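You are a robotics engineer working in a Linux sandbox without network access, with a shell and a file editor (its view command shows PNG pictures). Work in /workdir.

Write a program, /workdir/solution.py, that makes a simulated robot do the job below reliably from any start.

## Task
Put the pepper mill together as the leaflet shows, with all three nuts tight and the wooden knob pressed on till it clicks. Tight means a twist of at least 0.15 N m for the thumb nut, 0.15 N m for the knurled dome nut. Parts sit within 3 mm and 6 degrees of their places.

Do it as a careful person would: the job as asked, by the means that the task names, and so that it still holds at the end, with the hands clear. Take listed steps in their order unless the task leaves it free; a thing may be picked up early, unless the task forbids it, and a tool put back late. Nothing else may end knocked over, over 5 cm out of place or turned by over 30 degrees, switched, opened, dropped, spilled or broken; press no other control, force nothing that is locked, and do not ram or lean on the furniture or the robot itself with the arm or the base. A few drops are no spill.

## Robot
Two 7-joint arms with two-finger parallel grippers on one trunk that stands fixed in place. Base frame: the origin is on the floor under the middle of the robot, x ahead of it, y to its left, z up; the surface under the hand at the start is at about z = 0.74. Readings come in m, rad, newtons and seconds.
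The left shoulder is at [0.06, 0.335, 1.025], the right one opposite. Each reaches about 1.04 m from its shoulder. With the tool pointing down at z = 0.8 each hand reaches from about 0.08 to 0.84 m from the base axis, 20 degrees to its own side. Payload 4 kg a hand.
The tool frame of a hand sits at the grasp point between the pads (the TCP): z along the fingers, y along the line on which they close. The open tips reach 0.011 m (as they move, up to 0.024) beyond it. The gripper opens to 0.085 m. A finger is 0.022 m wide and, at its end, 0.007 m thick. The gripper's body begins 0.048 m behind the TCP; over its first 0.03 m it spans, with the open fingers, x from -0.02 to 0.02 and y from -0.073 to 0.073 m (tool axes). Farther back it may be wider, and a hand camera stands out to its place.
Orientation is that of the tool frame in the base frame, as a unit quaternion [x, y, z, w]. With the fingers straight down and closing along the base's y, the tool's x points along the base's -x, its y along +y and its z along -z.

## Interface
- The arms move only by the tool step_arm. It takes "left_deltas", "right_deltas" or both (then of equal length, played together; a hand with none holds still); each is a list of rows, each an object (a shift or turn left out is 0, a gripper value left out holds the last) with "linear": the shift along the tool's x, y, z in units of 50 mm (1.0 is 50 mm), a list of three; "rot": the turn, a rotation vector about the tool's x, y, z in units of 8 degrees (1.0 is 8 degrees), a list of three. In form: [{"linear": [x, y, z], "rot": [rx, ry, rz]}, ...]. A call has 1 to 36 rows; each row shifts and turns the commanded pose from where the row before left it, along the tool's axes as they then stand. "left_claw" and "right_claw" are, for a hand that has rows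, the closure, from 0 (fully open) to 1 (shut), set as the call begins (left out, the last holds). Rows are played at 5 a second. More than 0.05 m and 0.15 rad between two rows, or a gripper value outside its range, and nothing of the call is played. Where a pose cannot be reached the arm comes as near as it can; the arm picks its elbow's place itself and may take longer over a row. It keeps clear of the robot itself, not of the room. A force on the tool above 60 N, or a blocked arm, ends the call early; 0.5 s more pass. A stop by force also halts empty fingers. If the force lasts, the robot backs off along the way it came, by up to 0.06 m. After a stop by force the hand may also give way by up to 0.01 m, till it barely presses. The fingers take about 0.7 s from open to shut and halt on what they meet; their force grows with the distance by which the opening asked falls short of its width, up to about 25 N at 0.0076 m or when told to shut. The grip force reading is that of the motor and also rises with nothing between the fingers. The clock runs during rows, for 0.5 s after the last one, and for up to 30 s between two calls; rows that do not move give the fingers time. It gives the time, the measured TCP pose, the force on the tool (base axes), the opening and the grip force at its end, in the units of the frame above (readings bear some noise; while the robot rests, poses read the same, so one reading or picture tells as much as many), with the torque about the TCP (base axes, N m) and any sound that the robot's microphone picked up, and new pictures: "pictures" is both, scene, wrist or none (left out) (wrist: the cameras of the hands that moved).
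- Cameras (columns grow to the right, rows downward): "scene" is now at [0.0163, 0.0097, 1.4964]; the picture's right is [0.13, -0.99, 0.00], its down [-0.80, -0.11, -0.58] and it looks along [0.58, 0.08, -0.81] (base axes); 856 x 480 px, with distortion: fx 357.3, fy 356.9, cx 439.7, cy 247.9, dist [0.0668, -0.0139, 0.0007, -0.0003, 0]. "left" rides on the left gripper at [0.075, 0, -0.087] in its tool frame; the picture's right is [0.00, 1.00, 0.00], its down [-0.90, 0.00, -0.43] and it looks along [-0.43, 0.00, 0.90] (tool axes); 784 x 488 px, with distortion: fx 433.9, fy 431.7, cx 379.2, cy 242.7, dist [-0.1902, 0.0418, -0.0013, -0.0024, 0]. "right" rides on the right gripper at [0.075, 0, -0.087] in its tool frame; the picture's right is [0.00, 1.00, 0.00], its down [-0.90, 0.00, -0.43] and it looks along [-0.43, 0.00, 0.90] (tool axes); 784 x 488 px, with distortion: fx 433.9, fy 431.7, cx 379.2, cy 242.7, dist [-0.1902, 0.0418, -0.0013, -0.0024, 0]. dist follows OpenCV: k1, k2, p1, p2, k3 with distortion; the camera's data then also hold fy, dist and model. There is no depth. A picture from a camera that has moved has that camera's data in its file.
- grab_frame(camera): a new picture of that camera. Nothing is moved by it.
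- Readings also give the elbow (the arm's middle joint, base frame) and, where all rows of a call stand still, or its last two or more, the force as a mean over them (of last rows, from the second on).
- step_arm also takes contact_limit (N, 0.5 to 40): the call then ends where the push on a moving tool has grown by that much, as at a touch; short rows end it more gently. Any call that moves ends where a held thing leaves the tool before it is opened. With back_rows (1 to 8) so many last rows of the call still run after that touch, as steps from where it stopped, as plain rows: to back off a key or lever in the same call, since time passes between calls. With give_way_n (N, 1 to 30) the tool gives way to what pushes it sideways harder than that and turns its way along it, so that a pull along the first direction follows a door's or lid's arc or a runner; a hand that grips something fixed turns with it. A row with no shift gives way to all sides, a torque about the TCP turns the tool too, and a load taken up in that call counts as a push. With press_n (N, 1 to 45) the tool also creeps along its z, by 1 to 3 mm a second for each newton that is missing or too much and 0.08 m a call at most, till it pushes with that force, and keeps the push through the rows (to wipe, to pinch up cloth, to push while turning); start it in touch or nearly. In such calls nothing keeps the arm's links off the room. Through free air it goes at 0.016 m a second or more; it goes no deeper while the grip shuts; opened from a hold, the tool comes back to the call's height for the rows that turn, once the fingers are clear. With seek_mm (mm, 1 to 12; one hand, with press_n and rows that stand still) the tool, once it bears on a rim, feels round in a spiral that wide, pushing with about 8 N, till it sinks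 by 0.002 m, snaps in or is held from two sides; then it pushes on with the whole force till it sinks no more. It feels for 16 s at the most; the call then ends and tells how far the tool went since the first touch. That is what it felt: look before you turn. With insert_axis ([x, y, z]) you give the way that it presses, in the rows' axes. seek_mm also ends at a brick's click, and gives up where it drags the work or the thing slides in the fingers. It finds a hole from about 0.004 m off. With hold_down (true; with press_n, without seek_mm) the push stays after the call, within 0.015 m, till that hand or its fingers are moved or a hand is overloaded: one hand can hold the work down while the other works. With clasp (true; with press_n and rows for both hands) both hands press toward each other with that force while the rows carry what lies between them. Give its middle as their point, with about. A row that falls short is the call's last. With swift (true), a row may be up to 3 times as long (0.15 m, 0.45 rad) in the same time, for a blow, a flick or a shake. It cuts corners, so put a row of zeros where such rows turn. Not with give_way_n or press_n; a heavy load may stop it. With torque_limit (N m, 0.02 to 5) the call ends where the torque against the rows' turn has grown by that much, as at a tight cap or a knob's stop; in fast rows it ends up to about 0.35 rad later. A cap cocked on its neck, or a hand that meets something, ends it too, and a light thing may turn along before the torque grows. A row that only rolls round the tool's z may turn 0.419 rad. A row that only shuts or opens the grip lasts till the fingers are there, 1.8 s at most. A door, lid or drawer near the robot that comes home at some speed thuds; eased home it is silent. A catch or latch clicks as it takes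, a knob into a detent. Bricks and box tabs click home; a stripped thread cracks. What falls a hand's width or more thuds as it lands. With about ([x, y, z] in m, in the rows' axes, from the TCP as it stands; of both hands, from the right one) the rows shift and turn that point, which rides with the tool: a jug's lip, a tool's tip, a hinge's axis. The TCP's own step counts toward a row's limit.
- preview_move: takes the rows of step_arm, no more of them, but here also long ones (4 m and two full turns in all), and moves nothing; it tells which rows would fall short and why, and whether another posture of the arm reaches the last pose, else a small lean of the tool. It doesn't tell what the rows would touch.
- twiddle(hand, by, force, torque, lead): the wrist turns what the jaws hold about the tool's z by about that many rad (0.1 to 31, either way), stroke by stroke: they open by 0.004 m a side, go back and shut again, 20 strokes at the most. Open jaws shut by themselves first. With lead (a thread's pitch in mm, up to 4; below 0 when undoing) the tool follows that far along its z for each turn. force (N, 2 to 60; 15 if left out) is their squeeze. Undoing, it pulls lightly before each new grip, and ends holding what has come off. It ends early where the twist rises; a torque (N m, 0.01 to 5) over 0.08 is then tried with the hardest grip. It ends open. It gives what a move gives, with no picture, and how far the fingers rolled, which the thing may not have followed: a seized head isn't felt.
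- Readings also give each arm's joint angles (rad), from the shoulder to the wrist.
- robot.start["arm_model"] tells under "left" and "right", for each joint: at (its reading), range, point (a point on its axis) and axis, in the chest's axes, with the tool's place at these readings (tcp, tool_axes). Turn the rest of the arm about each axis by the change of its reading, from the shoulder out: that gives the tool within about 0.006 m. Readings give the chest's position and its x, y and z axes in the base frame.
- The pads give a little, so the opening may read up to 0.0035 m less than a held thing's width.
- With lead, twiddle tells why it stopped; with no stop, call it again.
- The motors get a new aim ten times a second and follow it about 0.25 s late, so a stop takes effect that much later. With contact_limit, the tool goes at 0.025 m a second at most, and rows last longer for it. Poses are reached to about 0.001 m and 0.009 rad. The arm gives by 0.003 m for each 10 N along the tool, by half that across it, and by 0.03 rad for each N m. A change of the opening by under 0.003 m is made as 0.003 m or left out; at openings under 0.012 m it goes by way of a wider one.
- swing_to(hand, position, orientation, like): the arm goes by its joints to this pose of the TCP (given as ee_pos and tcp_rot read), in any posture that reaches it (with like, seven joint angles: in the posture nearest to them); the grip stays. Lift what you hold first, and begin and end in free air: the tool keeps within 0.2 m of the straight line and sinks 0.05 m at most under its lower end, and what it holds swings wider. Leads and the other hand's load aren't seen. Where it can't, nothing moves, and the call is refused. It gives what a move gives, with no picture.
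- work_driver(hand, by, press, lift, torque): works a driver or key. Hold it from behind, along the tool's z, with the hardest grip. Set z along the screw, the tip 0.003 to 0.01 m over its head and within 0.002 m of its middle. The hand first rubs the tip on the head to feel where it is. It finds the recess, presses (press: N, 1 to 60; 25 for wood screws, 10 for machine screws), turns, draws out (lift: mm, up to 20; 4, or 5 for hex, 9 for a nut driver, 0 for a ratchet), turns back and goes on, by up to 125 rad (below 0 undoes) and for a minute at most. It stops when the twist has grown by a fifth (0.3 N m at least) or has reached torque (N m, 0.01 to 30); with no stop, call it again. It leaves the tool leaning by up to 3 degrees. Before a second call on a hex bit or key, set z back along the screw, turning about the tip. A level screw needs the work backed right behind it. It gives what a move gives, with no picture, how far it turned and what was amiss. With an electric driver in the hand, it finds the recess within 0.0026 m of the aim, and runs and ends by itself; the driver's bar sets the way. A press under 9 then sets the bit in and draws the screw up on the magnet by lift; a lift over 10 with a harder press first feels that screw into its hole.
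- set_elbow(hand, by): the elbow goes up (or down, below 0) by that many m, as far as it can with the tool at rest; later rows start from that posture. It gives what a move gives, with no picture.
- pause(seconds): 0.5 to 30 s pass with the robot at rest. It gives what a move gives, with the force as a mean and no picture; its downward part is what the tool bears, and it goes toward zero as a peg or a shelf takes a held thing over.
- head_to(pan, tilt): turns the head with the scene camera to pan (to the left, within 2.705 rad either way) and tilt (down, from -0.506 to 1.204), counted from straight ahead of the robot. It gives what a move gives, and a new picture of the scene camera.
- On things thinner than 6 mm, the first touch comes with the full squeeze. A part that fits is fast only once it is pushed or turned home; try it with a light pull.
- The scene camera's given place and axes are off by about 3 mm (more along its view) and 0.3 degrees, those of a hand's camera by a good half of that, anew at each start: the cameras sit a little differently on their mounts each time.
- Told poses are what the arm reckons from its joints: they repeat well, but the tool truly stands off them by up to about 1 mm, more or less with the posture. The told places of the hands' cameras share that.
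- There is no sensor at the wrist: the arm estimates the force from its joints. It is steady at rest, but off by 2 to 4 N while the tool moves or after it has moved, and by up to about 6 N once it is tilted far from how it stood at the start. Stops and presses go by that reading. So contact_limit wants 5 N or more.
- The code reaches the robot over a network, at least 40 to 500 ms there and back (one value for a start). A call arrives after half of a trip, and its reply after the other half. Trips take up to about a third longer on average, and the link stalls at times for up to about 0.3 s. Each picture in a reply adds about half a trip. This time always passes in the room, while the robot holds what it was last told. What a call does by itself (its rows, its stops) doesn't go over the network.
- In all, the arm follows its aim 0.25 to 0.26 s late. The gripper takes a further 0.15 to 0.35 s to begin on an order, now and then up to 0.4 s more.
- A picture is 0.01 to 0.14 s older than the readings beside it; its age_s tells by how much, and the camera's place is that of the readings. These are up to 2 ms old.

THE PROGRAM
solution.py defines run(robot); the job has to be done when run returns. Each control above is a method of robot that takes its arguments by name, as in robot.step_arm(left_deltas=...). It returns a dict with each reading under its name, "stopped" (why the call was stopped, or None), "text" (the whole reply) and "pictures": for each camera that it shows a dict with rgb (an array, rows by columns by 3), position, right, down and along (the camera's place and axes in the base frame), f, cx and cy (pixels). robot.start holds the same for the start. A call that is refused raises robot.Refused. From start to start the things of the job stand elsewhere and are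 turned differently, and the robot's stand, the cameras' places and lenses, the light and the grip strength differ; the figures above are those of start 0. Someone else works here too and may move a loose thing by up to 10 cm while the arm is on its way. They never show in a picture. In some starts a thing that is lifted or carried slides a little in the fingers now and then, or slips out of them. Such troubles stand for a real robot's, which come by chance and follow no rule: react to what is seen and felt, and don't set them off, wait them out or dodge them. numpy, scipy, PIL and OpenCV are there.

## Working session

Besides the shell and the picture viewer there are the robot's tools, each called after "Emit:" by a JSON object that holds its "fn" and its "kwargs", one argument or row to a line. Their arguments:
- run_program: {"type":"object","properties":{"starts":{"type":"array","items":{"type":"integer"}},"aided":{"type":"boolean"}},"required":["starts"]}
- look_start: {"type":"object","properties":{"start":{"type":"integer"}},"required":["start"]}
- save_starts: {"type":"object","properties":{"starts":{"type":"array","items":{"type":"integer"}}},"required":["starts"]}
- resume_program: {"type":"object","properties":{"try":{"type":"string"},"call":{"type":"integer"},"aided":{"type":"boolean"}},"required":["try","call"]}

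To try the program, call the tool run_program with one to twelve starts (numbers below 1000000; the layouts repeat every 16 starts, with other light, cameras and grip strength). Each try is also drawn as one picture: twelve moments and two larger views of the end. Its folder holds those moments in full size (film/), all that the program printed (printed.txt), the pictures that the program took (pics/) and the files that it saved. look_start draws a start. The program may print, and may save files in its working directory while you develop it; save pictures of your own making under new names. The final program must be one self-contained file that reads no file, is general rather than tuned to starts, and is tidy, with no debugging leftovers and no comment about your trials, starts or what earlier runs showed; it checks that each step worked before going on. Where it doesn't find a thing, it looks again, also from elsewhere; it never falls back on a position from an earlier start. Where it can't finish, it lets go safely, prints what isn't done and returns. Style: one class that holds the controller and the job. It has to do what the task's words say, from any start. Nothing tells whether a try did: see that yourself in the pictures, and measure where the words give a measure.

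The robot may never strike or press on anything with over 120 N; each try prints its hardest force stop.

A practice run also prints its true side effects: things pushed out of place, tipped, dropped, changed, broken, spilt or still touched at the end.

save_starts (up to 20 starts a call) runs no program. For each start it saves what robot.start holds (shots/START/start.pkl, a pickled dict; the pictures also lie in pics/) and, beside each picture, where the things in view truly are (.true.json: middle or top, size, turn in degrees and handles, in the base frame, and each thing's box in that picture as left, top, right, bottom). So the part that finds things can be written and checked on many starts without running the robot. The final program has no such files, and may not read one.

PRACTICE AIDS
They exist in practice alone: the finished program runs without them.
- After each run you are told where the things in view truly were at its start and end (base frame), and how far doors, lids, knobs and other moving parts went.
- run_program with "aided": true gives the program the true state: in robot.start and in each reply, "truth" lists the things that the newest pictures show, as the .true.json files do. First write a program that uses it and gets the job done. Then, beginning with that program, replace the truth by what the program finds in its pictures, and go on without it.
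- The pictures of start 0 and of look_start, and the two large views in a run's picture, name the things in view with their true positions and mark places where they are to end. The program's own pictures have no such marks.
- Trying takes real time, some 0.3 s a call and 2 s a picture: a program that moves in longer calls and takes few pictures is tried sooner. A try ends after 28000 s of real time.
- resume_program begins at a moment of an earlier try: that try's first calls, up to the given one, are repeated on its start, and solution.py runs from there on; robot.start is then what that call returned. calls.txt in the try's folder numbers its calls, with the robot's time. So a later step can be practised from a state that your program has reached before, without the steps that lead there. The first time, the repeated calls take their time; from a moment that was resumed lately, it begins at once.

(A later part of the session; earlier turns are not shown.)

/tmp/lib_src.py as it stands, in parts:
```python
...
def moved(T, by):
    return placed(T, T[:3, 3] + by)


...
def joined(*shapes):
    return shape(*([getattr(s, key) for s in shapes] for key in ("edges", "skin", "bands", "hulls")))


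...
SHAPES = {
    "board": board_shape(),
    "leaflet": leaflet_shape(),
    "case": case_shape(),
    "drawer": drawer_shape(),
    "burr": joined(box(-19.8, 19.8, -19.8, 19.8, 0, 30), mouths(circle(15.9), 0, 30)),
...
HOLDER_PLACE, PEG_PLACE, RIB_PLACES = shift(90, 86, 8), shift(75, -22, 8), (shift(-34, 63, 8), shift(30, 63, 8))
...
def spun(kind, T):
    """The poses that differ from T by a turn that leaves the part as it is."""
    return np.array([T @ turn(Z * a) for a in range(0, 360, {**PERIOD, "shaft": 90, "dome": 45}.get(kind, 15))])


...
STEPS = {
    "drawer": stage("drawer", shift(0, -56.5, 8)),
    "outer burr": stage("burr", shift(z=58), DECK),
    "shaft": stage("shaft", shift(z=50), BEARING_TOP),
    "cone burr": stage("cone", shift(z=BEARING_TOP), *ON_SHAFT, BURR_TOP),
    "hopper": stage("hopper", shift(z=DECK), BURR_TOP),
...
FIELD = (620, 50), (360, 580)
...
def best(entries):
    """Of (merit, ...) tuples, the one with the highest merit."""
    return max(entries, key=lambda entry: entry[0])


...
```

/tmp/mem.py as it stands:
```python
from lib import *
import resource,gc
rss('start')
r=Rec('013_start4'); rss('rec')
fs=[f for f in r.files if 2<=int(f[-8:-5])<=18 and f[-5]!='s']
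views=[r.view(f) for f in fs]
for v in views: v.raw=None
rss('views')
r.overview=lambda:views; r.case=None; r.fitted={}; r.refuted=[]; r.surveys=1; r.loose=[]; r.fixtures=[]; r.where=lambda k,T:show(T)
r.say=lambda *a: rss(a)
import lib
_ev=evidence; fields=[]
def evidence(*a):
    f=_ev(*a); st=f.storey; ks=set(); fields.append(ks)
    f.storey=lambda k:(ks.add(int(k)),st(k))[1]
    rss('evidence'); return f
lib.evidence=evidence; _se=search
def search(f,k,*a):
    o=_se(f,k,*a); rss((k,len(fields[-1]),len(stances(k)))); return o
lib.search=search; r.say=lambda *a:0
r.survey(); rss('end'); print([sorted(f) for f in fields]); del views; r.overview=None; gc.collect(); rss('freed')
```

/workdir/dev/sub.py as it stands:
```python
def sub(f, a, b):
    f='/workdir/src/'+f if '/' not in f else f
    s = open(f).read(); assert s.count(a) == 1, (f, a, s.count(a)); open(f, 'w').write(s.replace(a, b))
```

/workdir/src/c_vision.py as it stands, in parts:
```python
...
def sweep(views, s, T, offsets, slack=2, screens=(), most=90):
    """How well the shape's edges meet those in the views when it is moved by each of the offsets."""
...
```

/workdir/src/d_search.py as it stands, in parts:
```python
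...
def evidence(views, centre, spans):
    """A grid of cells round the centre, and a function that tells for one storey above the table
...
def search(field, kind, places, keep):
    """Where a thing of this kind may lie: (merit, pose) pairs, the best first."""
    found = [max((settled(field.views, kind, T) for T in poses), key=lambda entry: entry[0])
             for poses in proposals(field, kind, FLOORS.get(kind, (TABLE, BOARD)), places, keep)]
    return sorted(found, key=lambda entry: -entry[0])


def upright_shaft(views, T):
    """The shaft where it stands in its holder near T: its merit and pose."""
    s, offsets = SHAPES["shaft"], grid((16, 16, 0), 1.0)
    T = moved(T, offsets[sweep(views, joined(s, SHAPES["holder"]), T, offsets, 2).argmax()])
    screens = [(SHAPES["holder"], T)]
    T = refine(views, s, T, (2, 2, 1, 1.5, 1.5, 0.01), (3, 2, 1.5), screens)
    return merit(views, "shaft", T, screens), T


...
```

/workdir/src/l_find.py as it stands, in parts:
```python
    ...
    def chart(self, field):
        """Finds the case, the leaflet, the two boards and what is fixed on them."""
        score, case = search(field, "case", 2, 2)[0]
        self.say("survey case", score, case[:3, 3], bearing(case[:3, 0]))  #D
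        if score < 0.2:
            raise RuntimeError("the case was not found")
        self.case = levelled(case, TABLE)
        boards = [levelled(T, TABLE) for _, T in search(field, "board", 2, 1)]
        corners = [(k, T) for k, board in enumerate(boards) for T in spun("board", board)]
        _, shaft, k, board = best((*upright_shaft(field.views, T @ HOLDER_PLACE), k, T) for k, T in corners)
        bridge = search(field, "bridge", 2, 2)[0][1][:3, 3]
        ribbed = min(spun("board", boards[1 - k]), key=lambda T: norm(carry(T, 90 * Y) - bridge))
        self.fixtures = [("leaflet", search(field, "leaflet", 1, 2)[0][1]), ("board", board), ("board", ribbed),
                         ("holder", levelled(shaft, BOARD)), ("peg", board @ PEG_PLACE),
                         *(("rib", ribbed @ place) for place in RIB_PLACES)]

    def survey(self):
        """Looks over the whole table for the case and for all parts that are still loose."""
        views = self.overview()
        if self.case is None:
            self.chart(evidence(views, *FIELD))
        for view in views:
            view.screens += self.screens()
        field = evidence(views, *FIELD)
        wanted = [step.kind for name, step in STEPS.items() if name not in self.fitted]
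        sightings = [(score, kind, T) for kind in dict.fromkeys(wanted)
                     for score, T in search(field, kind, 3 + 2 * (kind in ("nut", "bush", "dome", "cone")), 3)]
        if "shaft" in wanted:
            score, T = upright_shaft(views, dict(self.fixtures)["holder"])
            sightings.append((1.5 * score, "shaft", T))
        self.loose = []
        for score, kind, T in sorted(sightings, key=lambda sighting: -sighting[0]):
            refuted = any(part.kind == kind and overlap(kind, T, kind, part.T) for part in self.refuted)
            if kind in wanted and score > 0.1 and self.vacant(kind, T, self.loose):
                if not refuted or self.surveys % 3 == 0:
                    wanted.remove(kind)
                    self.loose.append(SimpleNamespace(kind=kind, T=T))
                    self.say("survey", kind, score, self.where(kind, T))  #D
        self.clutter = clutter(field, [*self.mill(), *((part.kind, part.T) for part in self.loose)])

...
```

```bash
cd /workdir; cat > /tmp/e.py <<'E'
from sub import sub
sub('d_search.py','''    T = moved(T, offsets[sweep(views, joined(s, SHAPES["holder"]), T, offsets, 2).argmax()])
''','''    T = moved(T, offsets[sweep(views, joined(s, SHAPES["holder"]), T, offsets, 2).argmax()])
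    for view in views:
        view.responses.clear()  # to spare memory
''')
sub('l_find.py','''        field = evidence(views, *FIELD)
        wanted = [step.kind for name, step in STEPS.items() if name not in self.fitted]
        sightings = [(score, kind, T) for kind in dict.fromkeys(wanted)
                     for score, T in search(field, kind, 3 + 2 * (kind in ("nut", "bush", "dome", "cone")), 3)]
        if "shaft" in wanted:
            score, T = upright_shaft(views, dict(self.fixtures)["holder"])
            sightings.append((1.5 * score, "shaft", T))
''','''        wanted, sightings = [step.kind for name, step in STEPS.items() if name not in self.fitted], []
        if "shaft" in wanted:
            score, T = upright_shaft(views, dict(self.fixtures)["holder"])
            sightings.append((1.5 * score, "shaft", T))
        field = evidence(views, *FIELD)
        sightings += [(score, kind, T) for kind in dict.fromkeys(wanted)
                      for score, T in search(field, kind, 3 + 2 * (kind in ("nut", "bush", "dome", "cone")), 3)]
''')
sub('l_find.py','''        corners = [(k, T) for k, board in enumerate(boards) for T in spun("board", board)]
        _, shaft, k, board = best((*upright_shaft(field.views, T @ HOLDER_PLACE), k, T) for k, T in corners)
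''','''        corners = [(k, T) for k, board in enumerate(boards) for T in spun("board", board)]
        _, shaft, k, board = best((*upright_shaft(field.views, T @ HOLDER_PLACE), k, T) for k, T in corners)
''')
E
dev/py /tmp/e.py; dev/py /tmp/mem.py | tail -22 | cut -c1-100 & (V=bad dev/py seq.py 012_start{0,1,5,8,12,14} 2>&1 | tail -40); wait
```

```text
views 209 MB shared 50 peak 209 7
evidence 241 MB shared 50 peak 240 10
('case', 7, 40) 259 MB shared 51 peak 259 15
('board', 7, 53) 259 MB shared 51 peak 259 15
('bridge', 9, 40) 265 MB shared 51 peak 282 22
('leaflet', 26, 31) 309 MB shared 51 peak 308 29
evidence 241 MB shared 51 peak 308 32
('drawer', 10, 100) 268 MB shared 51 peak 308 42
('burr', 12, 40) 273 MB shared 51 peak 308 45
('shaft', 17, 69) 285 MB shared 51 peak 308 49
('cone', 20, 119) 294 MB shared 51 peak 308 53
('hopper', 27, 117) 311 MB shared 51 peak 311 60
('bridge', 27, 40) 311 MB shared 51 peak 311 63
('nut', 27, 70) 311 MB shared 51 peak 311 67
('bush', 27, 70) 311 MB shared 51 peak 311 71
('collar', 27, 23) 311 MB shared 51 peak 311 73
('crank', 27, 61) 311 MB shared 51 peak 311 77
('dome', 27, 73) 311 MB shared 51 peak 311 82
('knob', 27, 97) 311 MB shared 51 peak 311 84
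end 226 MB shared 51 peak 315 84
[[0, 1, 2, 3, 4, 5, 6, 7, 8, 9, 10, 12, 14, 15, 16, 18, 19, 21, 22, 25, 28, 29, 30, 32, 33, 34], [0,
freed 226 MB shared 51 peak 315 84
5/153 shaft: case 0.70 [ 0.2  0.5 -0. ] | shaftH 0.61 err[-2.2 -0.2  1.6] tilt 2.7/3 1.8s
5/160 shaft: case 0.72 [0.4 0.6 0.2] | shaftH 0.59 err[ 1.3 -0.3  0.8] tilt 2.1/5 2.1s
5/164 shaft: case 0.71 [0.4 0.7 0.2] | shaftH 0.61 err[ 1.2 -0.3  0.8] tilt 2.2/5 2.2s
5/168 shaft: case 0.72 [0.5 0.7 0.2] | shaftH 0.59 err[ 1.2 -0.3  0.8] tilt 2.0/5 2.1s
5/236 cone burr: case 0.75 [-0.8  0.7 -0.5] | cone 0.64 err[-3.3 -0.5  0.3] tilt 6.6/0 1.5s
0/424 crank: case 0.68 [-1.6 -0.9  0.7] | shaft 0.60 err[ 3.  -0.4 -0.6] tilt 1.4/1 | crankH 0.55 err[1.  0.4 0.5] tilt 1.6/1 4.0s
0/427 crank: case 0.68 [-1.7 -0.9  0.6] | shaft 0.61 err[ 3.1 -0.3 -0.8] tilt 1.5/1 | crankH 0.57 err[ 1.3  0.1 -0.4] tilt 0.5/1 2.2s
12/152 drawer:* case 0.75 [ 1.1 -0.3  0. ] | drawer 0.59 err[-3.2 -1.4 -5.4] tilt 7.6/8 0.9s
0/443 crank: case 0.71 [-1.6 -0.7  0.7] | shaft 0.63 err[ 2.9 -0.  -0.6] tilt 2.4/0 | crankH 0.54 err[ 1.   0.5 -0.3] tilt 1.4/1 1.8s
12/158 drawer: case 0.76 [1.2 0.4 0.1] | drawer 0.70 err[-1.7  0.3  8. ] tilt 7.2/0 1.0s
12/164 drawer: case 0.77 [ 1.   0.6 -0. ] | drawer 0.81 err[0.5 0.4 5.4] tilt 4.5/0 1.1s
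0/492 dome nut: case 0.68 [-0.6 -0.7  0.6] | shaft 0.45 err[ 1.3 -4.5 -6.6] tilt 4.7/1 | crank 0.51 err[-0.   0.2 -4.1] tilt 5.5/10 | domeH 0.52 err[-0.6 -0.2 -0.1] tilt 0.4/1 3.0s
0/499 dome nut: case 0.63 [-0.8 -1.   0.7] | shaft 0.66 err[ 0.4 -4.4 -0.8] tilt 5.6/2 | crank 0.47 err[0.1 1.  0.1] tilt 4.9/4 | domeH 0.63 err[-0.   0.5  0.9] tilt 1.5/2 2.9s
0/514 dome nut:* case 0.67 [-0.7 -1.1  0.9] | crank 0.56 err[ 2.2  0.8 -2. ] tilt 1.7/3 | dome 0.71 err[ 0.1 -0.2  0.9] tilt 1.2/1 2.7s
0/568 knob: case 0.63 [-1.  -0.7  0.6] | crank 0.39 err[1.  0.4 1.5] tilt 3.3/1 | knob 0.32 err[  0.5   1.2 -54.7] tilt 1.8/1 2.0s
14/85 drawer: case 0.79 [ 0.3  0.4 -0.6] | drawer 0.79 err[-1.5  0.3  4. ] tilt 4.3/0 0.9s
drawerH  n 42 mean[ 0.6 -0.6 -0.7 -0.1] rms[1.1 1.4 1.  0.7] max[2.1 4.2 1.9 1.5] sup 0.70/0.53
drawer   n 15 mean[-0.4 -0.3  0.5  1. ] rms[1.1 0.7 3.1 2.5] max[3.2 1.4 8.  7.2] sup 0.69/0.57
burrH    n 12 mean[ 0.   0.1 -0.2 -0.1] rms[0.4 0.4 0.3 0.4] max[0.8 0.8 0.7 0.7] sup 0.72/0.64
burr     n  4 mean[-0.2  0.1 -0.2  0.3] rms[0.3 0.6 0.2 0.4] max[0.5 0.8 0.5 0.4] sup 0.79/0.77
shaftH   n 19 mean[ 0.3 -0.1  0.3 -0. ] rms[1.3 0.5 1.2 1.6] max[2.2 0.9 3.3 4.1] sup 0.59/0.49
shaft    n 36 mean[ 0.5 -0.4 -0.5  1. ] rms[1.3 1.1 1.2 1.3] max[3.1 4.5 6.6 3.7] sup 0.59/0.42
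coneH    n 12 mean[-0.8  0.1  0.1 -0.2] rms[0.9 0.6 0.4 0.5] max[2.  1.2 0.8 1. ] sup 0.68/0.46
cone     n  3 mean[-1.7 -0.1  0.1  3.1] rms[2.1 0.5 0.2 4. ] max[3.3 0.6 0.3 6.6] sup 0.67/0.64
hopperH  n 13 mean[-0.5  0.   0.3  0.1] rms[0.7 0.5 0.5 0.3] max[1.1 1.2 0.8 0.6] sup 0.74/0.67
hopper   n  1 mean[-0.  -0.3  0.1  0.1] rms[0.  0.3 0.1 0.1] max[0.  0.3 0.1 0.1] sup 0.72/0.72
bridgeH  n  4 mean[-0.2  0.6 -0.2 -0.5] rms[0.3 0.7 0.2 0.5] max[0.4 0.9 0.3 0.7] sup 0.73/0.69
bridge   n  1 mean[ 0.3  0.8 -0.2  0.6] rms[0.3 0.8 0.2 0.6] max[0.3 0.8 0.2 0.6] sup 0.74/0.74
nutH     n  6 mean[0.3 0.3 0.2 0.2] rms[0.7 0.4 0.3 0.6] max[1.  0.7 0.6 1.3] sup 0.70/0.66
nut      n  6 mean[ 0.3  0.2 -0.1  0.7] rms[0.4 0.3 0.2 0.8] max[0.7 0.5 0.5 1.5] sup 0.78/0.72
bushH    n  4 mean[ 0.5 -0.2  0.   0.3] rms[0.5 0.3 0.3 0.5] max[0.6 0.4 0.4 0.9] sup 0.63/0.58
bush     n  1 mean[ 0.4 -0.   0.3  1.5] rms[0.4 0.  0.3 1.5] max[0.4 0.  0.3 1.5] sup 0.59/0.59
collarH  n  3 mean[ 0.5 -0.   0.1 -0.6] rms[0.6 0.2 0.2 0.6] max[1.  0.4 0.3 0.8] sup 0.70/0.68
collar   n  1 mean[-0.1  0.  -0.1  0.4] rms[0.1 0.  0.1 0.4] max[0.1 0.  0.1 0.4] sup 0.74/0.74
crankH   n  5 mean[ 0.8  0.3 -0.  -0.1] rms[0.9 0.3 0.3 0.5] max[1.3 0.5 0.5 0.6] sup 0.55/0.54
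crank    n 15 mean[0.4 0.1 0.2 0.2] rms[1.  0.4 1.4 1.5] max[2.2 1.  4.1 4.5] sup 0.60/0.39
domeH    n  5 mean[-0.  -0.1  0.2 -0.5] rms[0.4 0.4 0.5 0.5] max[0.6 0.5 0.9 0.6] sup 0.61/0.52
dome     n  4 mean[-0.2  0.4  0.8  0.2] rms[0.3 0.6 0.9 0.2] max[0.4 1.1 1.2 0.4] sup 0.68/0.62
knobH    n  4 mean[-0.6  0.3  0.8  0.3] rms[0.7 0.4 0.9 0.4] max[0.9 0.6 1.3 0.7] sup 0.65/0.59
knob     n  1 mean[  0.5   1.2 -54.7   0.8] rms[ 0.5  1.2 54.7  0.8] max[ 0.5  1.2 54.7  0.8] sup 0.32/0.32
```

Emit:
{"fn": "run_program", "kwargs": {
  "starts": [1,2,3,4,5,6,7,9,10,11,13,15],
  "aided": true
}}

```text
start 1: the program ran to its end; ended at 319 s after 134 calls; force stops 0; side effects: none; picture: runs/014_start1/film.png
truly, at the start (base frame, m): pepper mill case middle [0.557, -0.027, 0.807], turned -66.0 degrees; mill drawer middle [0.48, 0.335, 0.765], turned -20.0 degrees; square outer burr middle [0.506, 0.124, 0.762], turned 54.0 degrees; mill shaft middle [0.68, 0.16, 0.803], turned -90.0 degrees; cone burr middle [0.327, 0.122, 0.761], turned -122.0 degrees; copper hopper middle [0.717, 0.345, 0.766], turned 169.0 degrees; mill bridge middle [0.687, -0.348, 0.76], turned -90.0 degrees; brass bush middle [0.644, -0.175, 0.748], turned -133.0 degrees; steel collar middle [0.575, -0.35, 0.752], turned -90.0 degrees; mill crank middle [0.635, -0.342, 0.769], turned -90.0 degrees; thumb nut middle [0.396, -0.2, 0.747], turned -70.0 degrees; thumb nut middle [0.536, -0.263, 0.755], turned 33.0 degrees; knurled dome nut middle [0.752, -0.381, 0.749], turned 103.0 degrees; wooden crank knob middle [0.484, -0.415, 0.765], turned -130.0 degrees; ribbed white board middle [0.595, -0.35, 0.75], turned -90.0 degrees; large white board middle [0.595, 0.25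, 0.759], turned -90.0 degrees
truly, at the end (base frame, m): pepper mill case middle [0.557, -0.027, 0.807], turned -66.0 degrees; mill drawer middle [0.543, -0.034, 0.765], turned -66.0 degrees; square outer burr middle [0.506, 0.124, 0.762], turned 54.0 degrees; mill shaft middle [0.68, 0.16, 0.803], turned -90.0 degrees; cone burr middle [0.327, 0.122, 0.761], turned -122.0 degrees; copper hopper middle [0.717, 0.345, 0.766], turned 169.0 degrees; mill bridge middle [0.687, -0.348, 0.76], turned -90.0 degrees; brass bush middle [0.644, -0.175, 0.748], turned -133.0 degrees; steel collar middle [0.575, -0.35, 0.752], turned -90.0 degrees; mill crank middle [0.635, -0.342, 0.769], turned -90.0 degrees; thumb nut middle [0.396, -0.2, 0.747], turned -70.0 degrees; thumb nut middle [0.536, -0.263, 0.755], turned 33.0 degrees; knurled dome nut middle [0.752, -0.381, 0.749], turned 103.0 degrees; wooden crank knob middle [0.484, -0.415, 0.765], turned -130.0 degrees; white cake box right front ear middle [0.311, 0.6, 0.741], turned to -0.0 degrees (shut 90.0, open 0.0); white cake box right side middle [0.418, 0.599, 0.741], turned to -0.0 degrees (shut 90.0, open 0.0)
truly, parts that move: white cake box right side turns from 90 (shut) to 0 (open) degrees: -0 at the start, -0 to -0 on the way, -0 at the end; white cake box right front ear turns from 90 (shut) to 0 (open) degrees: -0 at the start, -0 to -0 on the way, -0 at the end; white cake box right back ear turns from 90 (shut) to 0 (open) degrees: 0 at the start, 0 to 0 on the way, 0 at the end; white cake box right lid wing turns from 90 (shut) to 0 (open) degrees: 0 at the start, 0 to 0 on the way, 0 at the end
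73 TROUBLE drawer the drawer is not where it should be
81 TROUBLE drawer the drawer is not where it should be
89 TROUBLE drawer the drawer is not where it should be
97 TROUBLE drawer the drawer is not where it should be
105 TROUBLE drawer the drawer is not where it should be
113 TROUBLE drawer the drawer is not where it should be
122 TROUBLE drawer the drawer is not where it should be
130 TROUBLE drawer the drawer is not where it should be
Not done: drawer, outer burr, shaft, cone burr, hopper, bridge, left thumb nut, right thumb nut, bush, collar, crank, dome nut, knob (the drawer is not where it should be).
wall 951 cpu 115 calls 134 done 0

start 2: the program ran to its end; ended at 305 s after 133 calls; force stops 0; side effects: none; picture: runs/014_start2/film.png
truly, at the start (base frame, m): pepper mill case middle [0.576, 0.025, 0.807], turned -85.0 degrees; mill drawer middle [0.523, 0.461, 0.763], turned -169.0 degrees; square outer burr middle [0.464, 0.15, 0.755], turned -147.0 degrees; mill shaft middle [0.677, 0.232, 0.803], turned -90.0 degrees; cone burr middle [0.638, 0.316, 0.769], turned -61.0 degrees; copper hopper middle [0.864, 0.29, 0.76], turned -5.0 degrees; mill bridge middle [0.687, -0.298, 0.76], turned -90.0 degrees; brass bush middle [0.638, -0.209, 0.756], turned 123.0 degrees; steel collar middle [0.575, -0.3, 0.752], turned -90.0 degrees; mill crank middle [0.635, -0.292, 0.769], turned -90.0 degrees; thumb nut middle [0.526, -0.412, 0.755], turned -146.0 degrees; thumb nut middle [0.358, -0.26, 0.747], turned -21.0 degrees; knurled dome nut middle [0.615, -0.418, 0.757], turned 90.0 degrees; wooden crank knob middle [0.567, -0.218, 0.765], turned 100.0 degrees; ribbed white board middle [0.595, -0.3, 0.75], turned -90.0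 degrees; large white board middle [0.592, 0.322, 0.759], turned -90.0 degrees
truly, at the end (base frame, m): pepper mill case middle [0.576, 0.025, 0.807], turned -85.0 degrees; mill drawer middle [0.559, 0.025, 0.765], turned -86.0 degrees; square outer burr middle [0.464, 0.15, 0.755], turned -147.0 degrees; mill shaft middle [0.677, 0.232, 0.803], turned -90.0 degrees; cone burr middle [0.638, 0.316, 0.769], turned -61.0 degrees; copper hopper middle [0.864, 0.29, 0.76], turned -5.0 degrees; mill bridge middle [0.687, -0.298, 0.76], turned -90.0 degrees; brass bush middle [0.638, -0.209, 0.756], turned 123.0 degrees; steel collar middle [0.575, -0.3, 0.752], turned -90.0 degrees; mill crank middle [0.635, -0.292, 0.769], turned -90.0 degrees; thumb nut middle [0.526, -0.412, 0.755], turned -146.0 degrees; thumb nut middle [0.358, -0.26, 0.747], turned -21.0 degrees; knurled dome nut middle [0.615, -0.418, 0.757], turned 90.0 degrees; wooden crank knob middle [0.567, -0.218, 0.765], turned 100.0 degrees; white cake box right front ear middle [0.311, 0.65, 0.741], turned to -0.0 degrees (shut 90.0, open 0.0); white cake box right side middle [0.418, 0.649, 0.741], turned to -0.0 degrees (shut 90.0, open 0.0)
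truly, parts that move: white cake box right side turns from 90 (shut) to 0 (open) degrees: -0 at the start, -0 to -0 on the way, -0 at the end; white cake box right back ear turns from 90 (shut) to 0 (open) degrees: 0 at the start, 0 to 0 on the way, 0 at the end; white cake box right lid wing turns from 90 (shut) to 0 (open) degrees: 0 at the start, 0 to 0 on the way, 0 at the end; white cake box right front ear turns from 90 (shut) to 0 (open) degrees: -0 at the start, -0 to -0 on the way, -0 at the end
73 TROUBLE drawer the drawer is not where it should be
81 TROUBLE drawer the drawer is not where it should be
89 TROUBLE drawer the drawer is not where it should be
97 TROUBLE drawer the drawer is not where it should be
105 TROUBLE drawer the drawer is not where it should be
113 TROUBLE drawer the drawer is not where it should be
121 TROUBLE drawer the drawer is not where it should be
129 TROUBLE drawer the drawer is not where it should be
Not done: drawer, outer burr, shaft, cone burr, hopper, bridge, left thumb nut, right thumb nut, bush, collar, crank, dome nut, knob (the drawer is not where it should be).
wall 960 cpu 122 calls 133 done 0

start 3: the program ran to its end; ended at 901 s after 317 calls; force stops 0; side effects: none; picture: runs/014_start3/film.png
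truly, at the start (base frame, m): pepper mill case middle [0.535, 0.022, 0.807], turned -102.0 degrees; mill drawer middle [0.526, 0.377, 0.765], turned -167.0 degrees; square outer burr middle [0.57, 0.217, 0.763], turned -48.0 degrees; mill shaft middle [0.665, 0.271, 0.803], turned -75.0 degrees; cone burr middle [0.649, 0.156, 0.761], turned 89.0 degrees; copper hopper middle [0.643, 0.446, 0.768], turned 2.0 degrees; mill bridge middle [0.687, -0.298, 0.76], turned -90.0 degrees; brass bush middle [0.637, -0.132, 0.748], turned -147.0 degrees; steel collar middle [0.575, -0.3, 0.752], turned -90.0 degrees; mill crank middle [0.635, -0.292, 0.769], turned -90.0 degrees; thumb nut middle [0.459, -0.117, 0.747], turned 85.0 degrees; thumb nut middle [0.501, -0.373, 0.755], turned 142.0 degrees; knurled dome nut middle [0.587, -0.112, 0.749], turned -156.0 degrees; wooden crank knob middle [0.347, -0.105, 0.757], turned 151.0 degrees; ribbed white board middle [0.595, -0.3, 0.75], turned -90.0 degrees; folded orange t-shirt middle [0.555, -0.574, 0.771], turned -89.0 degrees
truly, at the end (base frame, m): pepper mill case middle [0.535, 0.022, 0.807], turned -102.0 degrees; mill drawer middle [0.554, 0.323, 0.765], turned -164.0 degrees; square outer burr middle [0.57, 0.217, 0.763], turned -48.0 degrees; mill shaft middle [0.665, 0.271, 0.803], turned -75.0 degrees; cone burr middle [0.649, 0.156, 0.761], turned 89.0 degrees; copper hopper middle [0.643, 0.446, 0.768], turned 2.0 degrees; mill bridge middle [0.687, -0.298, 0.76], turned -90.0 degrees; brass bush middle [0.637, -0.132, 0.748], turned -147.0 degrees; steel collar middle [0.575, -0.3, 0.752], turned -90.0 degrees; mill crank middle [0.635, -0.292, 0.769], turned -90.0 degrees; thumb nut middle [0.459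, -0.117, 0.747], turned 85.0 degrees; thumb nut middle [0.501, -0.373, 0.755], turned 142.0 degrees; knurled dome nut middle [0.587, -0.112, 0.749], turned -156.0 degrees; wooden crank knob middle [0.347, -0.105, 0.757], turned 151.0 degrees; white cake box right side middle [0.418, 0.649, 0.741], turned to -0.0 degrees (shut 90.0, open 0.0); folded orange t-shirt middle [0.555, -0.574, 0.771], turned -89.0 degrees
truly, parts that move: white cake box right side turns from 90 (shut) to 0 (open) degrees: -0 at the start, -0 to -0 on the way, -0 at the end; white cake box right back ear turns from 90 (shut) to 0 (open) degrees: 0 at the start, 0 to 0 on the way, 0 at the end; white cake box right front ear turns from 90 (shut) to 0 (open) degrees: -0 at the start, -0 to -0 on the way, -0 at the end
26 TROUBLE drawer the drawer is no longer where it was
74 TROUBLE drawer the drawer was not found
114 TROUBLE drawer the drawer was not found
154 TROUBLE drawer the drawer was not found
194 TROUBLE drawer the drawer was not found
234 TROUBLE drawer the drawer was not found
274 TROUBLE drawer the drawer was not found
314 TROUBLE drawer the drawer was not found
Not done: drawer, outer burr, shaft, cone burr, hopper, bridge, left thumb nut, right thumb nut, bush, collar, crank, dome nut, knob (the drawer was not found).
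wall 2569 cpu 872 calls 317 done 0

start 4: the program ran to its end; ended at 301 s after 133 calls; force stops 0; side effects: none; picture: runs/014_start4/film.png
truly, at the start (base frame, m): pepper mill case middle [0.571, 0.066, 0.807], turned -89.0 degrees; mill drawer middle [0.474, 0.458, 0.765], turned 68.0 degrees; square outer burr middle [0.446, 0.332, 0.761], turned -167.0 degrees; mill shaft middle [0.662, 0.327, 0.803], turned -84.0 degrees; cone burr middle [0.614, 0.529, 0.769], turned 161.0 degrees; copper hopper middle [0.79, 0.418, 0.76], turned 35.0 degrees; mill bridge middle [0.687, -0.198, 0.76], turned -90.0 degrees; brass bush middle [0.742, -0.222, 0.748], turned 19.0 degrees; steel collar middle [0.575, -0.2, 0.752], turned -90.0 degrees; mill crank middle [0.635, -0.192, 0.769], turned -90.0 degrees; thumb nut middle [0.407, 0.187, 0.747], turned 170.0 degrees; thumb nut middle [0.619, -0.288, 0.755], turned 172.0 degrees; knurled dome nut middle [0.497, -0.3, 0.757], turned -125.0 degrees; wooden crank knob middle [0.691, -0.314, 0.765], turned 178.0 degrees; ribbed white board middle [0.595, -0.2, 0.75], turned -90.0 degrees; folded orange t-shirt middle [0.555, -0.474, 0.771], turned -89.0 degrees
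truly, at the end (base frame, m): pepper mill case middle [0.571, 0.066, 0.807], turned -89.0 degrees; mill drawer middle [0.554, 0.065, 0.765], turned -89.0 degrees; square outer burr middle [0.446, 0.332, 0.761], turned -167.0 degrees; mill shaft middle [0.662, 0.327, 0.803], turned -84.0 degrees; cone burr middle [0.614, 0.529, 0.769], turned 161.0 degrees; copper hopper middle [0.79, 0.418, 0.76], turned 35.0 degrees; mill bridge middle [0.687, -0.198, 0.76], turned -90.0 degrees; brass bush middle [0.742, -0.222, 0.748], turned 19.0 degrees; steel collar middle [0.575, -0.2, 0.752], turned -90.0 degrees; mill crank middle [0.635, -0.192, 0.769], turned -90.0 degrees; thumb nut middle [0.407, 0.187, 0.747], turned 170.0 degrees; thumb nut middle [0.619, -0.288, 0.755], turned 172.0 degrees; knurled dome nut middle [0.497, -0.3, 0.757], turned -125.0 degrees; wooden crank knob middle [0.691, -0.314, 0.765], turned 178.0 degrees; folded orange t-shirt middle [0.555, -0.474, 0.771], turned -89.0 degrees; folded grey t-shirt middle [0.565, -0.47, 0.75], turned -91.0 degrees
truly, parts that move: white cake box right back ear turns from 90 (shut) to 0 (open) degrees: 0 at the start, 0 to 0 on the way, 0 at the end
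73 TROUBLE drawer the drawer is not where it should be
81 TROUBLE drawer the drawer is not where it should be
89 TROUBLE drawer the drawer is not where it should be
97 TROUBLE drawer the drawer is not where it should be
105 TROUBLE drawer the drawer is not where it should be
113 TROUBLE drawer the drawer is not where it should be
121 TROUBLE drawer the drawer is not where it should be
129 TROUBLE drawer the drawer is not where it should be
Not done: drawer, outer burr, shaft, cone burr, hopper, bridge, left thumb nut, right thumb nut, bush, collar, crank, dome nut, knob (the drawer is not where it should be).
wall 962 cpu 119 calls 133 done 0

start 5: the program ran to its end; ended at 1654 s after 491 calls; force stops 0; side effects: none; picture: runs/014_start5/film.png
truly, at the start (base frame, m): pepper mill case middle [0.587, 0.022, 0.807], turned -80.0 degrees; mill drawer middle [0.517, 0.418, 0.764], turned -20.0 degrees; square outer burr middle [0.453, 0.227, 0.755], turned -41.0 degrees; mill shaft middle [0.73, 0.26, 0.803], turned -90.0 degrees; cone burr middle [0.509, 0.3, 0.765], turned -69.0 degrees; copper hopper middle [0.699, 0.454, 0.768], turned 169.0 degrees; mill bridge middle [0.737, -0.248, 0.76], turned -90.0 degrees; brass bush middle [0.582, -0.279, 0.756], turned 88.0 degrees; steel collar middle [0.625, -0.25, 0.752], turned -90.0 degrees; mill crank middle [0.685, -0.242, 0.769], turned -90.0 degrees; thumb nut middle [0.41, -0.026, 0.747], turned 140.0 degrees; thumb nut middle [0.718, -0.002, 0.747], turned 127.0 degrees; knurled dome nut middle [0.648, -0.102, 0.749], turned 180.0 degrees; wooden crank knob middle [0.596, -0.104, 0.757], turned 75.0 degrees; ribbed white board middle [0.645, -0.25, 0.75], turned -90.0 degrees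; folded orange t-shirt middle [0.605, -0.524, 0.771], turned -89.0 degrees
truly, at the end (base frame, m): pepper mill case middle [0.576, -0.066, 0.807], turned 62.0 degrees; square outer burr middle [0.58, -0.068, 0.813], turned -29.0 degrees; mill shaft middle [0.58, -0.068, 0.845], turned 63.0 degrees; cone burr middle [0.581, -0.068, 0.825], turned -180.0 degrees; copper hopper middle [0.58, -0.068, 0.835], turned -27.0 degrees; mill bridge middle [0.58, -0.068, 0.859], turned 62.0 degrees; brass bush middle [0.578, -0.31, 0.756], turned 89.0 degrees; steel collar middle [0.62, -0.28, 0.752], turned -89.0 degrees; mill crank middle [0.68, -0.271, 0.769], turned -89.0 degrees; thumb nut middle [0.557, -0.112, 0.87], turned 68.0 degrees; thumb nut middle [0.604, -0.024, 0.87], turned -82.0 degrees; knurled dome nut middle [0.517, -0.147, 0.749], turned -72.0 degrees; wooden crank knob middle [0.479, -0.084, 0.757], turned 174.0 degrees; white cake box right front ear middle [0.361, 0.7, 0.741], turned to -0.0 degrees (shut 90.0, open 0.0); folded orange t-shirt middle [0.605, -0.524, 0.771], turned -89.0 degrees; white cake box right side middle [0.468, 0.7, 0.741], turned to -0.0 degrees (shut 90.0, open 0.0)
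truly, parts that move: white cake box right front ear turns from 90 (shut) to 0 (open) degrees: -0 at the start, -0 to -0 on the way, -0 at the end; white cake box right side turns from 90 (shut) to 0 (open) degrees: -0 at the start, -0 to -0 on the way, -0 at the end; white cake box right back ear turns from 90 (shut) to 0 (open) degrees: 0 at the start, 0 to 0 on the way, 0 at the end; white cake box right lid wing turns from 90 (shut) to 0 (open) degrees: 0 at the start, 0 to 0 on the way, 0 at the end
274 TROUBLE left thumb nut the nut slipped out of the fingers
333 TROUBLE right thumb nut stopped in row 8 (right hand): the held thing left the tool; the commanded pose is now the measured one
402 TROUBLE right thumb nut the case is no longer where it was
413 TROUBLE right thumb nut the case was not found
423 TROUBLE right thumb nut the case was not found
433 TROUBLE right thumb nut the case was not found
456 TROUBLE right thumb nut the right thumb nut is not tight
472 TROUBLE right thumb nut the right thumb nut is not where it should be
488 TROUBLE right thumb nut the right thumb nut is not tight
Not done: right thumb nut, bush, collar, crank, dome nut, knob (the right thumb nut is not tight).
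wall 3272 cpu 265 calls 491 done 7

start 6: the program ran to its end; ended at 2024 s after 890 calls; force stops 0; side effects: none; picture: runs/014_start6/film.png
truly, at the start (base frame, m): pepper mill case middle [0.589, -0.067, 0.807], turned -87.0 degrees; mill drawer middle [0.515, 0.377, 0.763], turned -171.0 degrees; square outer burr middle [0.526, 0.149, 0.763], turned -89.0 degrees; mill shaft middle [0.712, 0.171, 0.803], turned -82.0 degrees; cone burr middle [0.662, 0.293, 0.769], turned 92.0 degrees; copper hopper middle [0.81, 0.291, 0.76], turned 91.0 degrees; mill bridge middle [0.737, -0.348, 0.76], turned -90.0 degrees; brass bush middle [0.744, -0.191, 0.748], turned 163.0 degrees; steel collar middle [0.625, -0.35, 0.752], turned -90.0 degrees; mill crank middle [0.685, -0.342, 0.769], turned -90.0 degrees; thumb nut middle [0.813, -0.321, 0.747], turned -6.0 degrees; thumb nut middle [0.627, -0.271, 0.755], turned 162.0 degrees; knurled dome nut middle [0.519, -0.173, 0.749], turned -137.0 degrees; wooden crank knob middle [0.503, -0.234, 0.757], turned -48.0 degrees; large white board middle [0.616, 0.249, 0.759], turned -82.0 degrees; ribbed white board middle [0.645, -0.35, 0.75], turned -90.0 degrees
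truly, at the end (base frame, m): pepper mill case middle [0.643, -0.076, 0.807], turned -104.0 degrees; mill drawer middle [0.624, -0.071, 0.765], turned -104.0 degrees; square outer burr middle [0.639, -0.075, 0.813], turned -14.0 degrees; mill shaft middle [0.639, -0.075, 0.845], turned -3.0 degrees; cone burr middle [0.639, -0.075, 0.825], turned -57.0 degrees; copper hopper middle [0.638, -0.074, 0.835], turned 47.0 degrees; mill bridge middle [0.639, -0.075, 0.859], turned -104.0 degrees; brass bush middle [0.639, -0.074, 0.863], turned 164.0 degrees; steel collar middle [0.639, -0.074, 0.876], turned 163.0 degrees; mill crank middle [0.686, -0.341, 0.769], turned -91.0 degrees; thumb nut middle [0.627, -0.124, 0.87], turned -1.0 degrees; thumb nut middle [0.651, -0.027, 0.87], turned -138.0 degrees; knurled dome nut middle [0.519, -0.173, 0.749], turned -137.0 degrees; wooden crank knob middle [0.503, -0.234, 0.757], turned -48.0 degrees; white cake box right front ear middle [0.361, 0.6, 0.741], turned to -0.0 degrees (shut 90.0, open 0.0); white cake box right side middle [0.468, 0.6, 0.741], turned to -0.0 degrees (shut 90.0, open 0.0)
truly, parts that move: white cake box right front ear turns from 90 (shut) to 0 (open) degrees: -0 at the start, -0 to -0 on the way, -0 at the end; white cake box right side turns from 90 (shut) to 0 (open) degrees: -0 at the start, -0 to -0 on the way, -0 at the end; white cake box right back ear turns from 90 (shut) to 0 (open) degrees: 0 at the start, 0 to 0 on the way, 0 at the end; white cake box right lid wing turns from 90 (shut) to 0 (open) degrees: 0 at the start, 0 to 0 on the way, 0 at the end
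64 TROUBLE drawer the drawer did not go in
99 TROUBLE drawer the drawer did not go in
350 TROUBLE left thumb nut the case is no longer where it was
362 TROUBLE left thumb nut the case was not found
373 TROUBLE left thumb nut the case was not found
531 TROUBLE bush the bush did not come down to its seat
679 TROUBLE crank the crank caught on its way down
703 TROUBLE crank the crank did not come down to its seat
726 TROUBLE crank the crank did not come down to its seat
769 TROUBLE crank the crank did not come down to its seat
793 TROUBLE crank the crank did not come down to its seat
815 TROUBLE crank the crank did not come down to its seat
856 TROUBLE crank the crank did not come down to its seat
880 TROUBLE crank the crank did not come down to its seat
Not done: crank, dome nut, knob (the crank did not come down to its seat).
wall 4457 cpu 355 calls 890 done 10

start 7: the program ran to its end; ended at 2679 s after 899 calls; force stops 0; side effects: none; picture: runs/014_start7/film.png
truly, at the start (base frame, m): pepper mill case middle [0.583, 0.017, 0.807], turned -57.0 degrees; mill drawer middle [0.452, 0.414, 0.763], turned 55.0 degrees; square outer burr middle [0.462, 0.265, 0.76], turned -160.0 degrees; mill shaft middle [0.68, 0.26, 0.803], turned -90.0 degrees; cone burr middle [0.688, 0.213, 0.764], turned 118.0 degrees; copper hopper middle [0.684, 0.388, 0.768], turned -151.0 degrees; mill bridge middle [0.687, -0.248, 0.76], turned -90.0 degrees; brass bush middle [0.611, -0.327, 0.756], turned 46.0 degrees; steel collar middle [0.575, -0.25, 0.752], turned -90.0 degrees; mill crank middle [0.635, -0.242, 0.769], turned -90.0 degrees; thumb nut middle [0.506, -0.324, 0.755], turned 16.0 degrees; thumb nut middle [0.356, -0.261, 0.747], turned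 25.0 degrees; knurled dome nut middle [0.539, -0.368, 0.757], turned 21.0 degrees; wooden crank knob middle [0.413, -0.025, 0.757], turned 22.0 degrees; large white board middle [0.595, 0.35, 0.759], turned -90.0 degrees; ribbed white board middle [0.595, -0.25, 0.75], turned -90.0 degrees
truly, at the end (base frame, m): pepper mill case middle [0.583, 0.018, 0.807], turned -58.0 degrees; mill drawer middle [0.567, 0.008, 0.765], turned -58.0 degrees; square outer burr middle [0.579, 0.016, 0.813], turned -59.0 degrees; mill shaft middle [0.579, 0.015, 0.845], turned 115.0 degrees; cone burr middle [0.579, 0.016, 0.825], turned 114.0 degrees; copper hopper middle [0.579, 0.016, 0.835], turned -178.0 degrees; mill bridge middle [0.579, 0.016, 0.859], turned -58.0 degrees; brass bush middle [0.58, 0.015, 0.863], turned 105.0 degrees; steel collar middle [0.58, 0.015, 0.876], turned -151.0 degrees; mill crank middle [0.6, -0.017, 0.893], turned -59.0 degrees; thumb nut middle [0.552, 0.058, 0.87], turned -21.0 degrees; thumb nut middle [0.605, -0.027, 0.87], turned -115.0 degrees; knurled dome nut middle [0.58, 0.015, 0.898], turned 121.0 degrees; wooden crank knob middle [0.399, 0.04, 0.757], turned 53.0 degrees; ribbed white board middle [0.595, -0.25, 0.75], turned -90.0 degrees; mill leaflet middle [0.854, 0.033, 0.873], turned -92.0 degrees
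truly, parts that move: white cake box right side turns from 90 (shut) to 0 (open) degrees: -0 at the start, -0 to -0 on the way, -0 at the end; white cake box right back ear turns from 90 (shut) to 0 (open) degrees: 0 at the start, 0 to 0 on the way, 0 at the end; white cake box right front ear turns from 90 (shut) to 0 (open) degrees: -0 at the start, -0 to -0 on the way, -0 at the end; white cake box right lid wing turns from 90 (shut) to 0 (open) degrees: 0 at the start, 0 to 0 on the way, 0 at the end
555 TROUBLE crank the crank caught on its way down
659 TROUBLE dome nut the dome was not found
723 TROUBLE dome nut the dome was not found
773 TROUBLE dome nut the dome was not found
824 TROUBLE dome nut the dome was not found
time limit
wall 5462 cpu 529 calls 899 done 12

start 9: the program ran to its end; ended at 305 s after 135 calls; force stops 0; side effects: none; picture: runs/014_start9/film.png
truly, at the start (base frame, m): pepper mill case middle [0.578, 0.022, 0.807], turned -92.0 degrees; mill drawer middle [0.652, 0.454, 0.765], turned -99.0 degrees; square outer burr middle [0.504, 0.314, 0.76], turned -12.0 degrees; mill shaft middle [0.718, 0.236, 0.803], turned -93.0 degrees; cone burr middle [0.496, 0.165, 0.761], turned -28.0 degrees; copper hopper middle [0.713, 0.336, 0.768], turned -93.0 degrees; mill bridge middle [0.73, -0.307, 0.76], turned -93.0 degrees; brass bush middle [0.564, -0.299, 0.756], turned 127.0 degrees; steel collar middle [0.618, -0.303, 0.752], turned -93.0 degrees; mill crank middle [0.678, -0.299, 0.769], turned -93.0 degrees; thumb nut middle [0.713, -0.075, 0.747], turned 61.0 degrees; thumb nut middle [0.618, -0.103, 0.747], turned 131.0 degrees; knurled dome nut middle [0.554, -0.43, 0.754], turned -97.0 degrees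; wooden crank knob middle [0.744, -0.41, 0.765], turned 92.0 degrees; ribbed white board middle [0.638, -0.304, 0.75], turned -93.0 degrees; folded orange t-shirt middle [0.605, -0.574, 0.771], turned -89.0 degrees
truly, at the end (base frame, m): pepper mill case middle [0.578, 0.022, 0.807], turned -92.0 degrees; mill drawer middle [0.56, 0.022, 0.765], turned -92.0 degrees; square outer burr middle [0.504, 0.314, 0.76], turned -12.0 degrees; mill shaft middle [0.718, 0.236, 0.803], turned -93.0 degrees; cone burr middle [0.496, 0.165, 0.761], turned -28.0 degrees; copper hopper middle [0.713, 0.336, 0.768], turned -93.0 degrees; mill bridge middle [0.73, -0.307, 0.76], turned -93.0 degrees; brass bush middle [0.564, -0.299, 0.756], turned 127.0 degrees; steel collar middle [0.618, -0.303, 0.752], turned -93.0 degrees; mill crank middle [0.678, -0.299, 0.769], turned -93.0 degrees; thumb nut middle [0.713, -0.075, 0.747], turned 61.0 degrees; thumb nut middle [0.618, -0.103, 0.747], turned 131.0 degrees; knurled dome nut middle [0.554, -0.43, 0.754], turned -97.0 degrees; wooden crank knob middle [0.744, -0.41, 0.765], turned 92.0 degrees; white cake box right front ear middle [0.361, 0.65, 0.741], turned to -0.0 degrees (shut 90.0, open 0.0); white cake box right side middle [0.468, 0.65, 0.741], turned to -0.0 degrees (shut 90.0, open 0.0)
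truly, parts that move: white cake box right front ear turns from 90 (shut) to 0 (open) degrees: -0 at the start, -0 to -0 on the way, -0 at the end; white cake box right side turns from 90 (shut) to 0 (open) degrees: -0 at the start, -0 to -0 on the way, -0 at the end; white cake box right back ear turns from 90 (shut) to 0 (open) degrees: 0 at the start, 0 to 0 on the way, 0 at the end; white cake box right lid wing turns from 90 (shut) to 0 (open) degrees: 0 at the start, 0 to 0 on the way, 0 at the end
74 TROUBLE drawer the drawer is not where it should be
82 TROUBLE drawer the drawer is not where it should be
90 TROUBLE drawer the drawer is not where it should be
98 TROUBLE drawer the drawer is not where it should be
106 TROUBLE drawer the drawer is not where it should be
114 TROUBLE drawer the drawer is not where it should be
123 TROUBLE drawer the drawer is not where it should be
131 TROUBLE drawer the drawer is not where it should be
Not done: drawer, outer burr, shaft, cone burr, hopper, bridge, left thumb nut, right thumb nut, bush, collar, crank, dome nut, knob (the drawer is not where it should be).
wall 960 cpu 115 calls 135 done 0

start 10: the program ran to its end; ended at 314 s after 133 calls; force stops 0; side effects: none; picture: runs/014_start10/film.png
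truly, at the start (base frame, m): pepper mill case middle [0.582, 0.116, 0.807], turned -90.0 degrees; mill drawer middle [0.493, 0.417, 0.765], turned 114.0 degrees; square outer burr middle [0.677, 0.355, 0.763], turned 60.0 degrees; mill shaft middle [0.692, 0.307, 0.803], turned -97.0 degrees; cone burr middle [0.674, 0.263, 0.765], turned 51.0 degrees; copper hopper middle [0.804, 0.427, 0.76], turned 113.0 degrees; mill bridge middle [0.737, -0.198, 0.76], turned -90.0 degrees; brass bush middle [0.666, -0.269, 0.756], turned -26.0 degrees; steel collar middle [0.625, -0.2, 0.752], turned -90.0 degrees; mill crank middle [0.685, -0.192, 0.769], turned -90.0 degrees; thumb nut middle [0.806, -0.153, 0.747], turned -151.0 degrees; thumb nut middle [0.686, -0.032, 0.747], turned 139.0 degrees; knurled dome nut middle [0.661, -0.096, 0.757], turned 13.0 degrees; wooden crank knob middle [0.497, -0.003, 0.757], turned -11.0 degrees; ribbed white board middle [0.645, -0.2, 0.75], turned -90.0 degrees
truly, at the end (base frame, m): pepper mill case middle [0.582, 0.117, 0.807], turned -90.0 degrees; mill drawer middle [0.565, 0.116, 0.765], turned -90.0 degrees; square outer burr middle [0.677, 0.355, 0.763], turned 60.0 degrees; mill shaft middle [0.692, 0.307, 0.803], turned -97.0 degrees; cone burr middle [0.674, 0.263, 0.765], turned 51.0 degrees; copper hopper middle [0.804, 0.427, 0.76], turned 113.0 degrees; mill bridge middle [0.737, -0.198, 0.76], turned -90.0 degrees; brass bush middle [0.666, -0.269, 0.756], turned -26.0 degrees; steel collar middle [0.625, -0.2, 0.752], turned -90.0 degrees; mill crank middle [0.685, -0.192, 0.769], turned -90.0 degrees; thumb nut middle [0.806, -0.153, 0.747], turned -151.0 degrees; thumb nut middle [0.686, -0.032, 0.747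], turned 139.0 degrees; knurled dome nut middle [0.661, -0.096, 0.757], turned 13.0 degrees; wooden crank knob middle [0.497, -0.003, 0.757], turned -11.0 degrees; folded orange t-shirt middle [0.605, -0.474, 0.771], turned -89.0 degrees; folded grey t-shirt middle [0.615, -0.47, 0.75], turned -91.0 degrees
truly, parts that move: white cake box right side turns from 90 (shut) to 0 (open) degrees: -0 at the start, -0 to -0 on the way, -0 at the end; white cake box right front ear turns from 90 (shut) to 0 (open) degrees: -0 at the start, -0 to -0 on the way, -0 at the end
73 TROUBLE drawer the drawer is not where it should be
81 TROUBLE drawer the drawer is not where it should be
89 TROUBLE drawer the drawer is not where it should be
97 TROUBLE drawer the drawer is not where it should be
105 TROUBLE drawer the drawer is not where it should be
113 TROUBLE drawer the drawer is not where it should be
121 TROUBLE drawer the drawer is not where it should be
129 TROUBLE drawer the drawer is not where it should be
Not done: drawer, outer burr, shaft, cone burr, hopper, bridge, left thumb nut, right thumb nut, bush, collar, crank, dome nut, knob (the drawer is not where it should be).
wall 963 cpu 121 calls 133 done 0

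start 11: the program ran to its end; ended at 2230 s after 1041 calls; force stops 0; side effects: none; picture: runs/014_start11/film.png
truly, at the start (base frame, m): pepper mill case middle [0.614, -0.041, 0.807], turned -104.0 degrees; mill drawer middle [0.5, 0.314, 0.764], turned -18.0 degrees; square outer burr middle [0.854, 0.253, 0.755], turned 44.0 degrees; mill shaft middle [0.712, 0.146, 0.803], turned -91.0 degrees; cone burr middle [0.639, 0.19, 0.769], turned -85.0 degrees; copper hopper middle [0.659, 0.333, 0.768], turned -129.0 degrees; mill bridge middle [0.737, -0.348, 0.76], turned -90.0 degrees; brass bush middle [0.508, -0.162, 0.748], turned -161.0 degrees; steel collar middle [0.625, -0.35, 0.752], turned -90.0 degrees; mill crank middle [0.685, -0.342, 0.769], turned -90.0 degrees; thumb nut middle [0.42, 0.007, 0.747], turned 162.0 degrees; thumb nut middle [0.422, -0.079, 0.747], turned 86.0 degrees; knurled dome nut middle [0.578, -0.328, 0.757], turned 166.0 degrees; wooden crank knob middle [0.542, -0.21, 0.752], turned 31.0 degrees; ribbed white board middle [0.645, -0.35, 0.75], turned -90.0 degrees; folded orange t-shirt middle [0.605, -0.624, 0.771], turned -89.0 degrees
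truly, at the end (base frame, m): pepper mill case middle [0.613, -0.045, 0.807], turned -105.0 degrees; mill drawer middle [0.595, -0.039, 0.765], turned -105.0 degrees; square outer burr middle [0.608, -0.044, 0.813], turned -15.0 degrees; mill shaft middle [0.608, -0.044, 0.845], turned -102.0 degrees; cone burr middle [0.609, -0.044, 0.825], turned 82.0 degrees; copper hopper middle [0.608, -0.045, 0.835], turned -40.0 degrees; mill bridge middle [0.608, -0.043, 0.859], turned -105.0 degrees; brass bush middle [0.609, -0.044, 0.863], turned 157.0 degrees; steel collar middle [0.609, -0.043, 0.876], turned 176.0 degrees; mill crank middle [0.67, -0.342, 0.769], turned -90.0 degrees; thumb nut middle [0.596, -0.092, 0.87], turned -25.0 degrees; thumb nut middle [0.621, 0.005, 0.87], turned -51.0 degrees; knurled dome nut middle [0.578, -0.328, 0.757], turned 166.0 degrees; wooden crank knob middle [0.542, -0.21, 0.752], turned 31.0 degrees; white cake box right front ear middle [0.361, 0.6, 0.741], turned to -0.0 degrees (shut 90.0, open 0.0); white cake box right side middle [0.468, 0.6, 0.741], turned to -0.0 degrees (shut 90.0, open 0.0)
truly, parts that move: white cake box right front ear turns from 90 (shut) to 0 (open) degrees: -0 at the start, -0 to -0 on the way, -0 at the end; white cake box right side turns from 90 (shut) to 0 (open) degrees: -0 at the start, -0 to -0 on the way, -0 at the end; white cake box right back ear turns from 90 (shut) to 0 (open) degrees: 0 at the start, 0 to 0 on the way, 0 at the end; white cake box right lid wing turns from 90 (shut) to 0 (open) degrees: 0 at the start, 0 to 0 on the way, 0 at the end
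128 TROUBLE outer burr the outer burr did not come down to its seat
150 TROUBLE outer burr the outer burr did not come down to its seat
172 TROUBLE outer burr the outer burr did not come down to its seat
616 TROUBLE crank the crank caught on its way down
691 TROUBLE crank the crank caught on its way down
766 TROUBLE crank the crank caught on its way down
860 TROUBLE crank the crank caught on its way down
935 TROUBLE crank the crank caught on its way down
1009 TROUBLE crank the crank caught on its way down
1031 TROUBLE crank the fingers did not get the crank
1038 TROUBLE crank no grip on the crank is within reach
Not done: crank, dome nut, knob (no grip on the crank is within reach).
wall 4807 cpu 390 calls 1041 done 10

start 13: the program ran to its end; ended at 1507 s after 525 calls; force stops 0; side effects: none; picture: runs/014_start13/film.png
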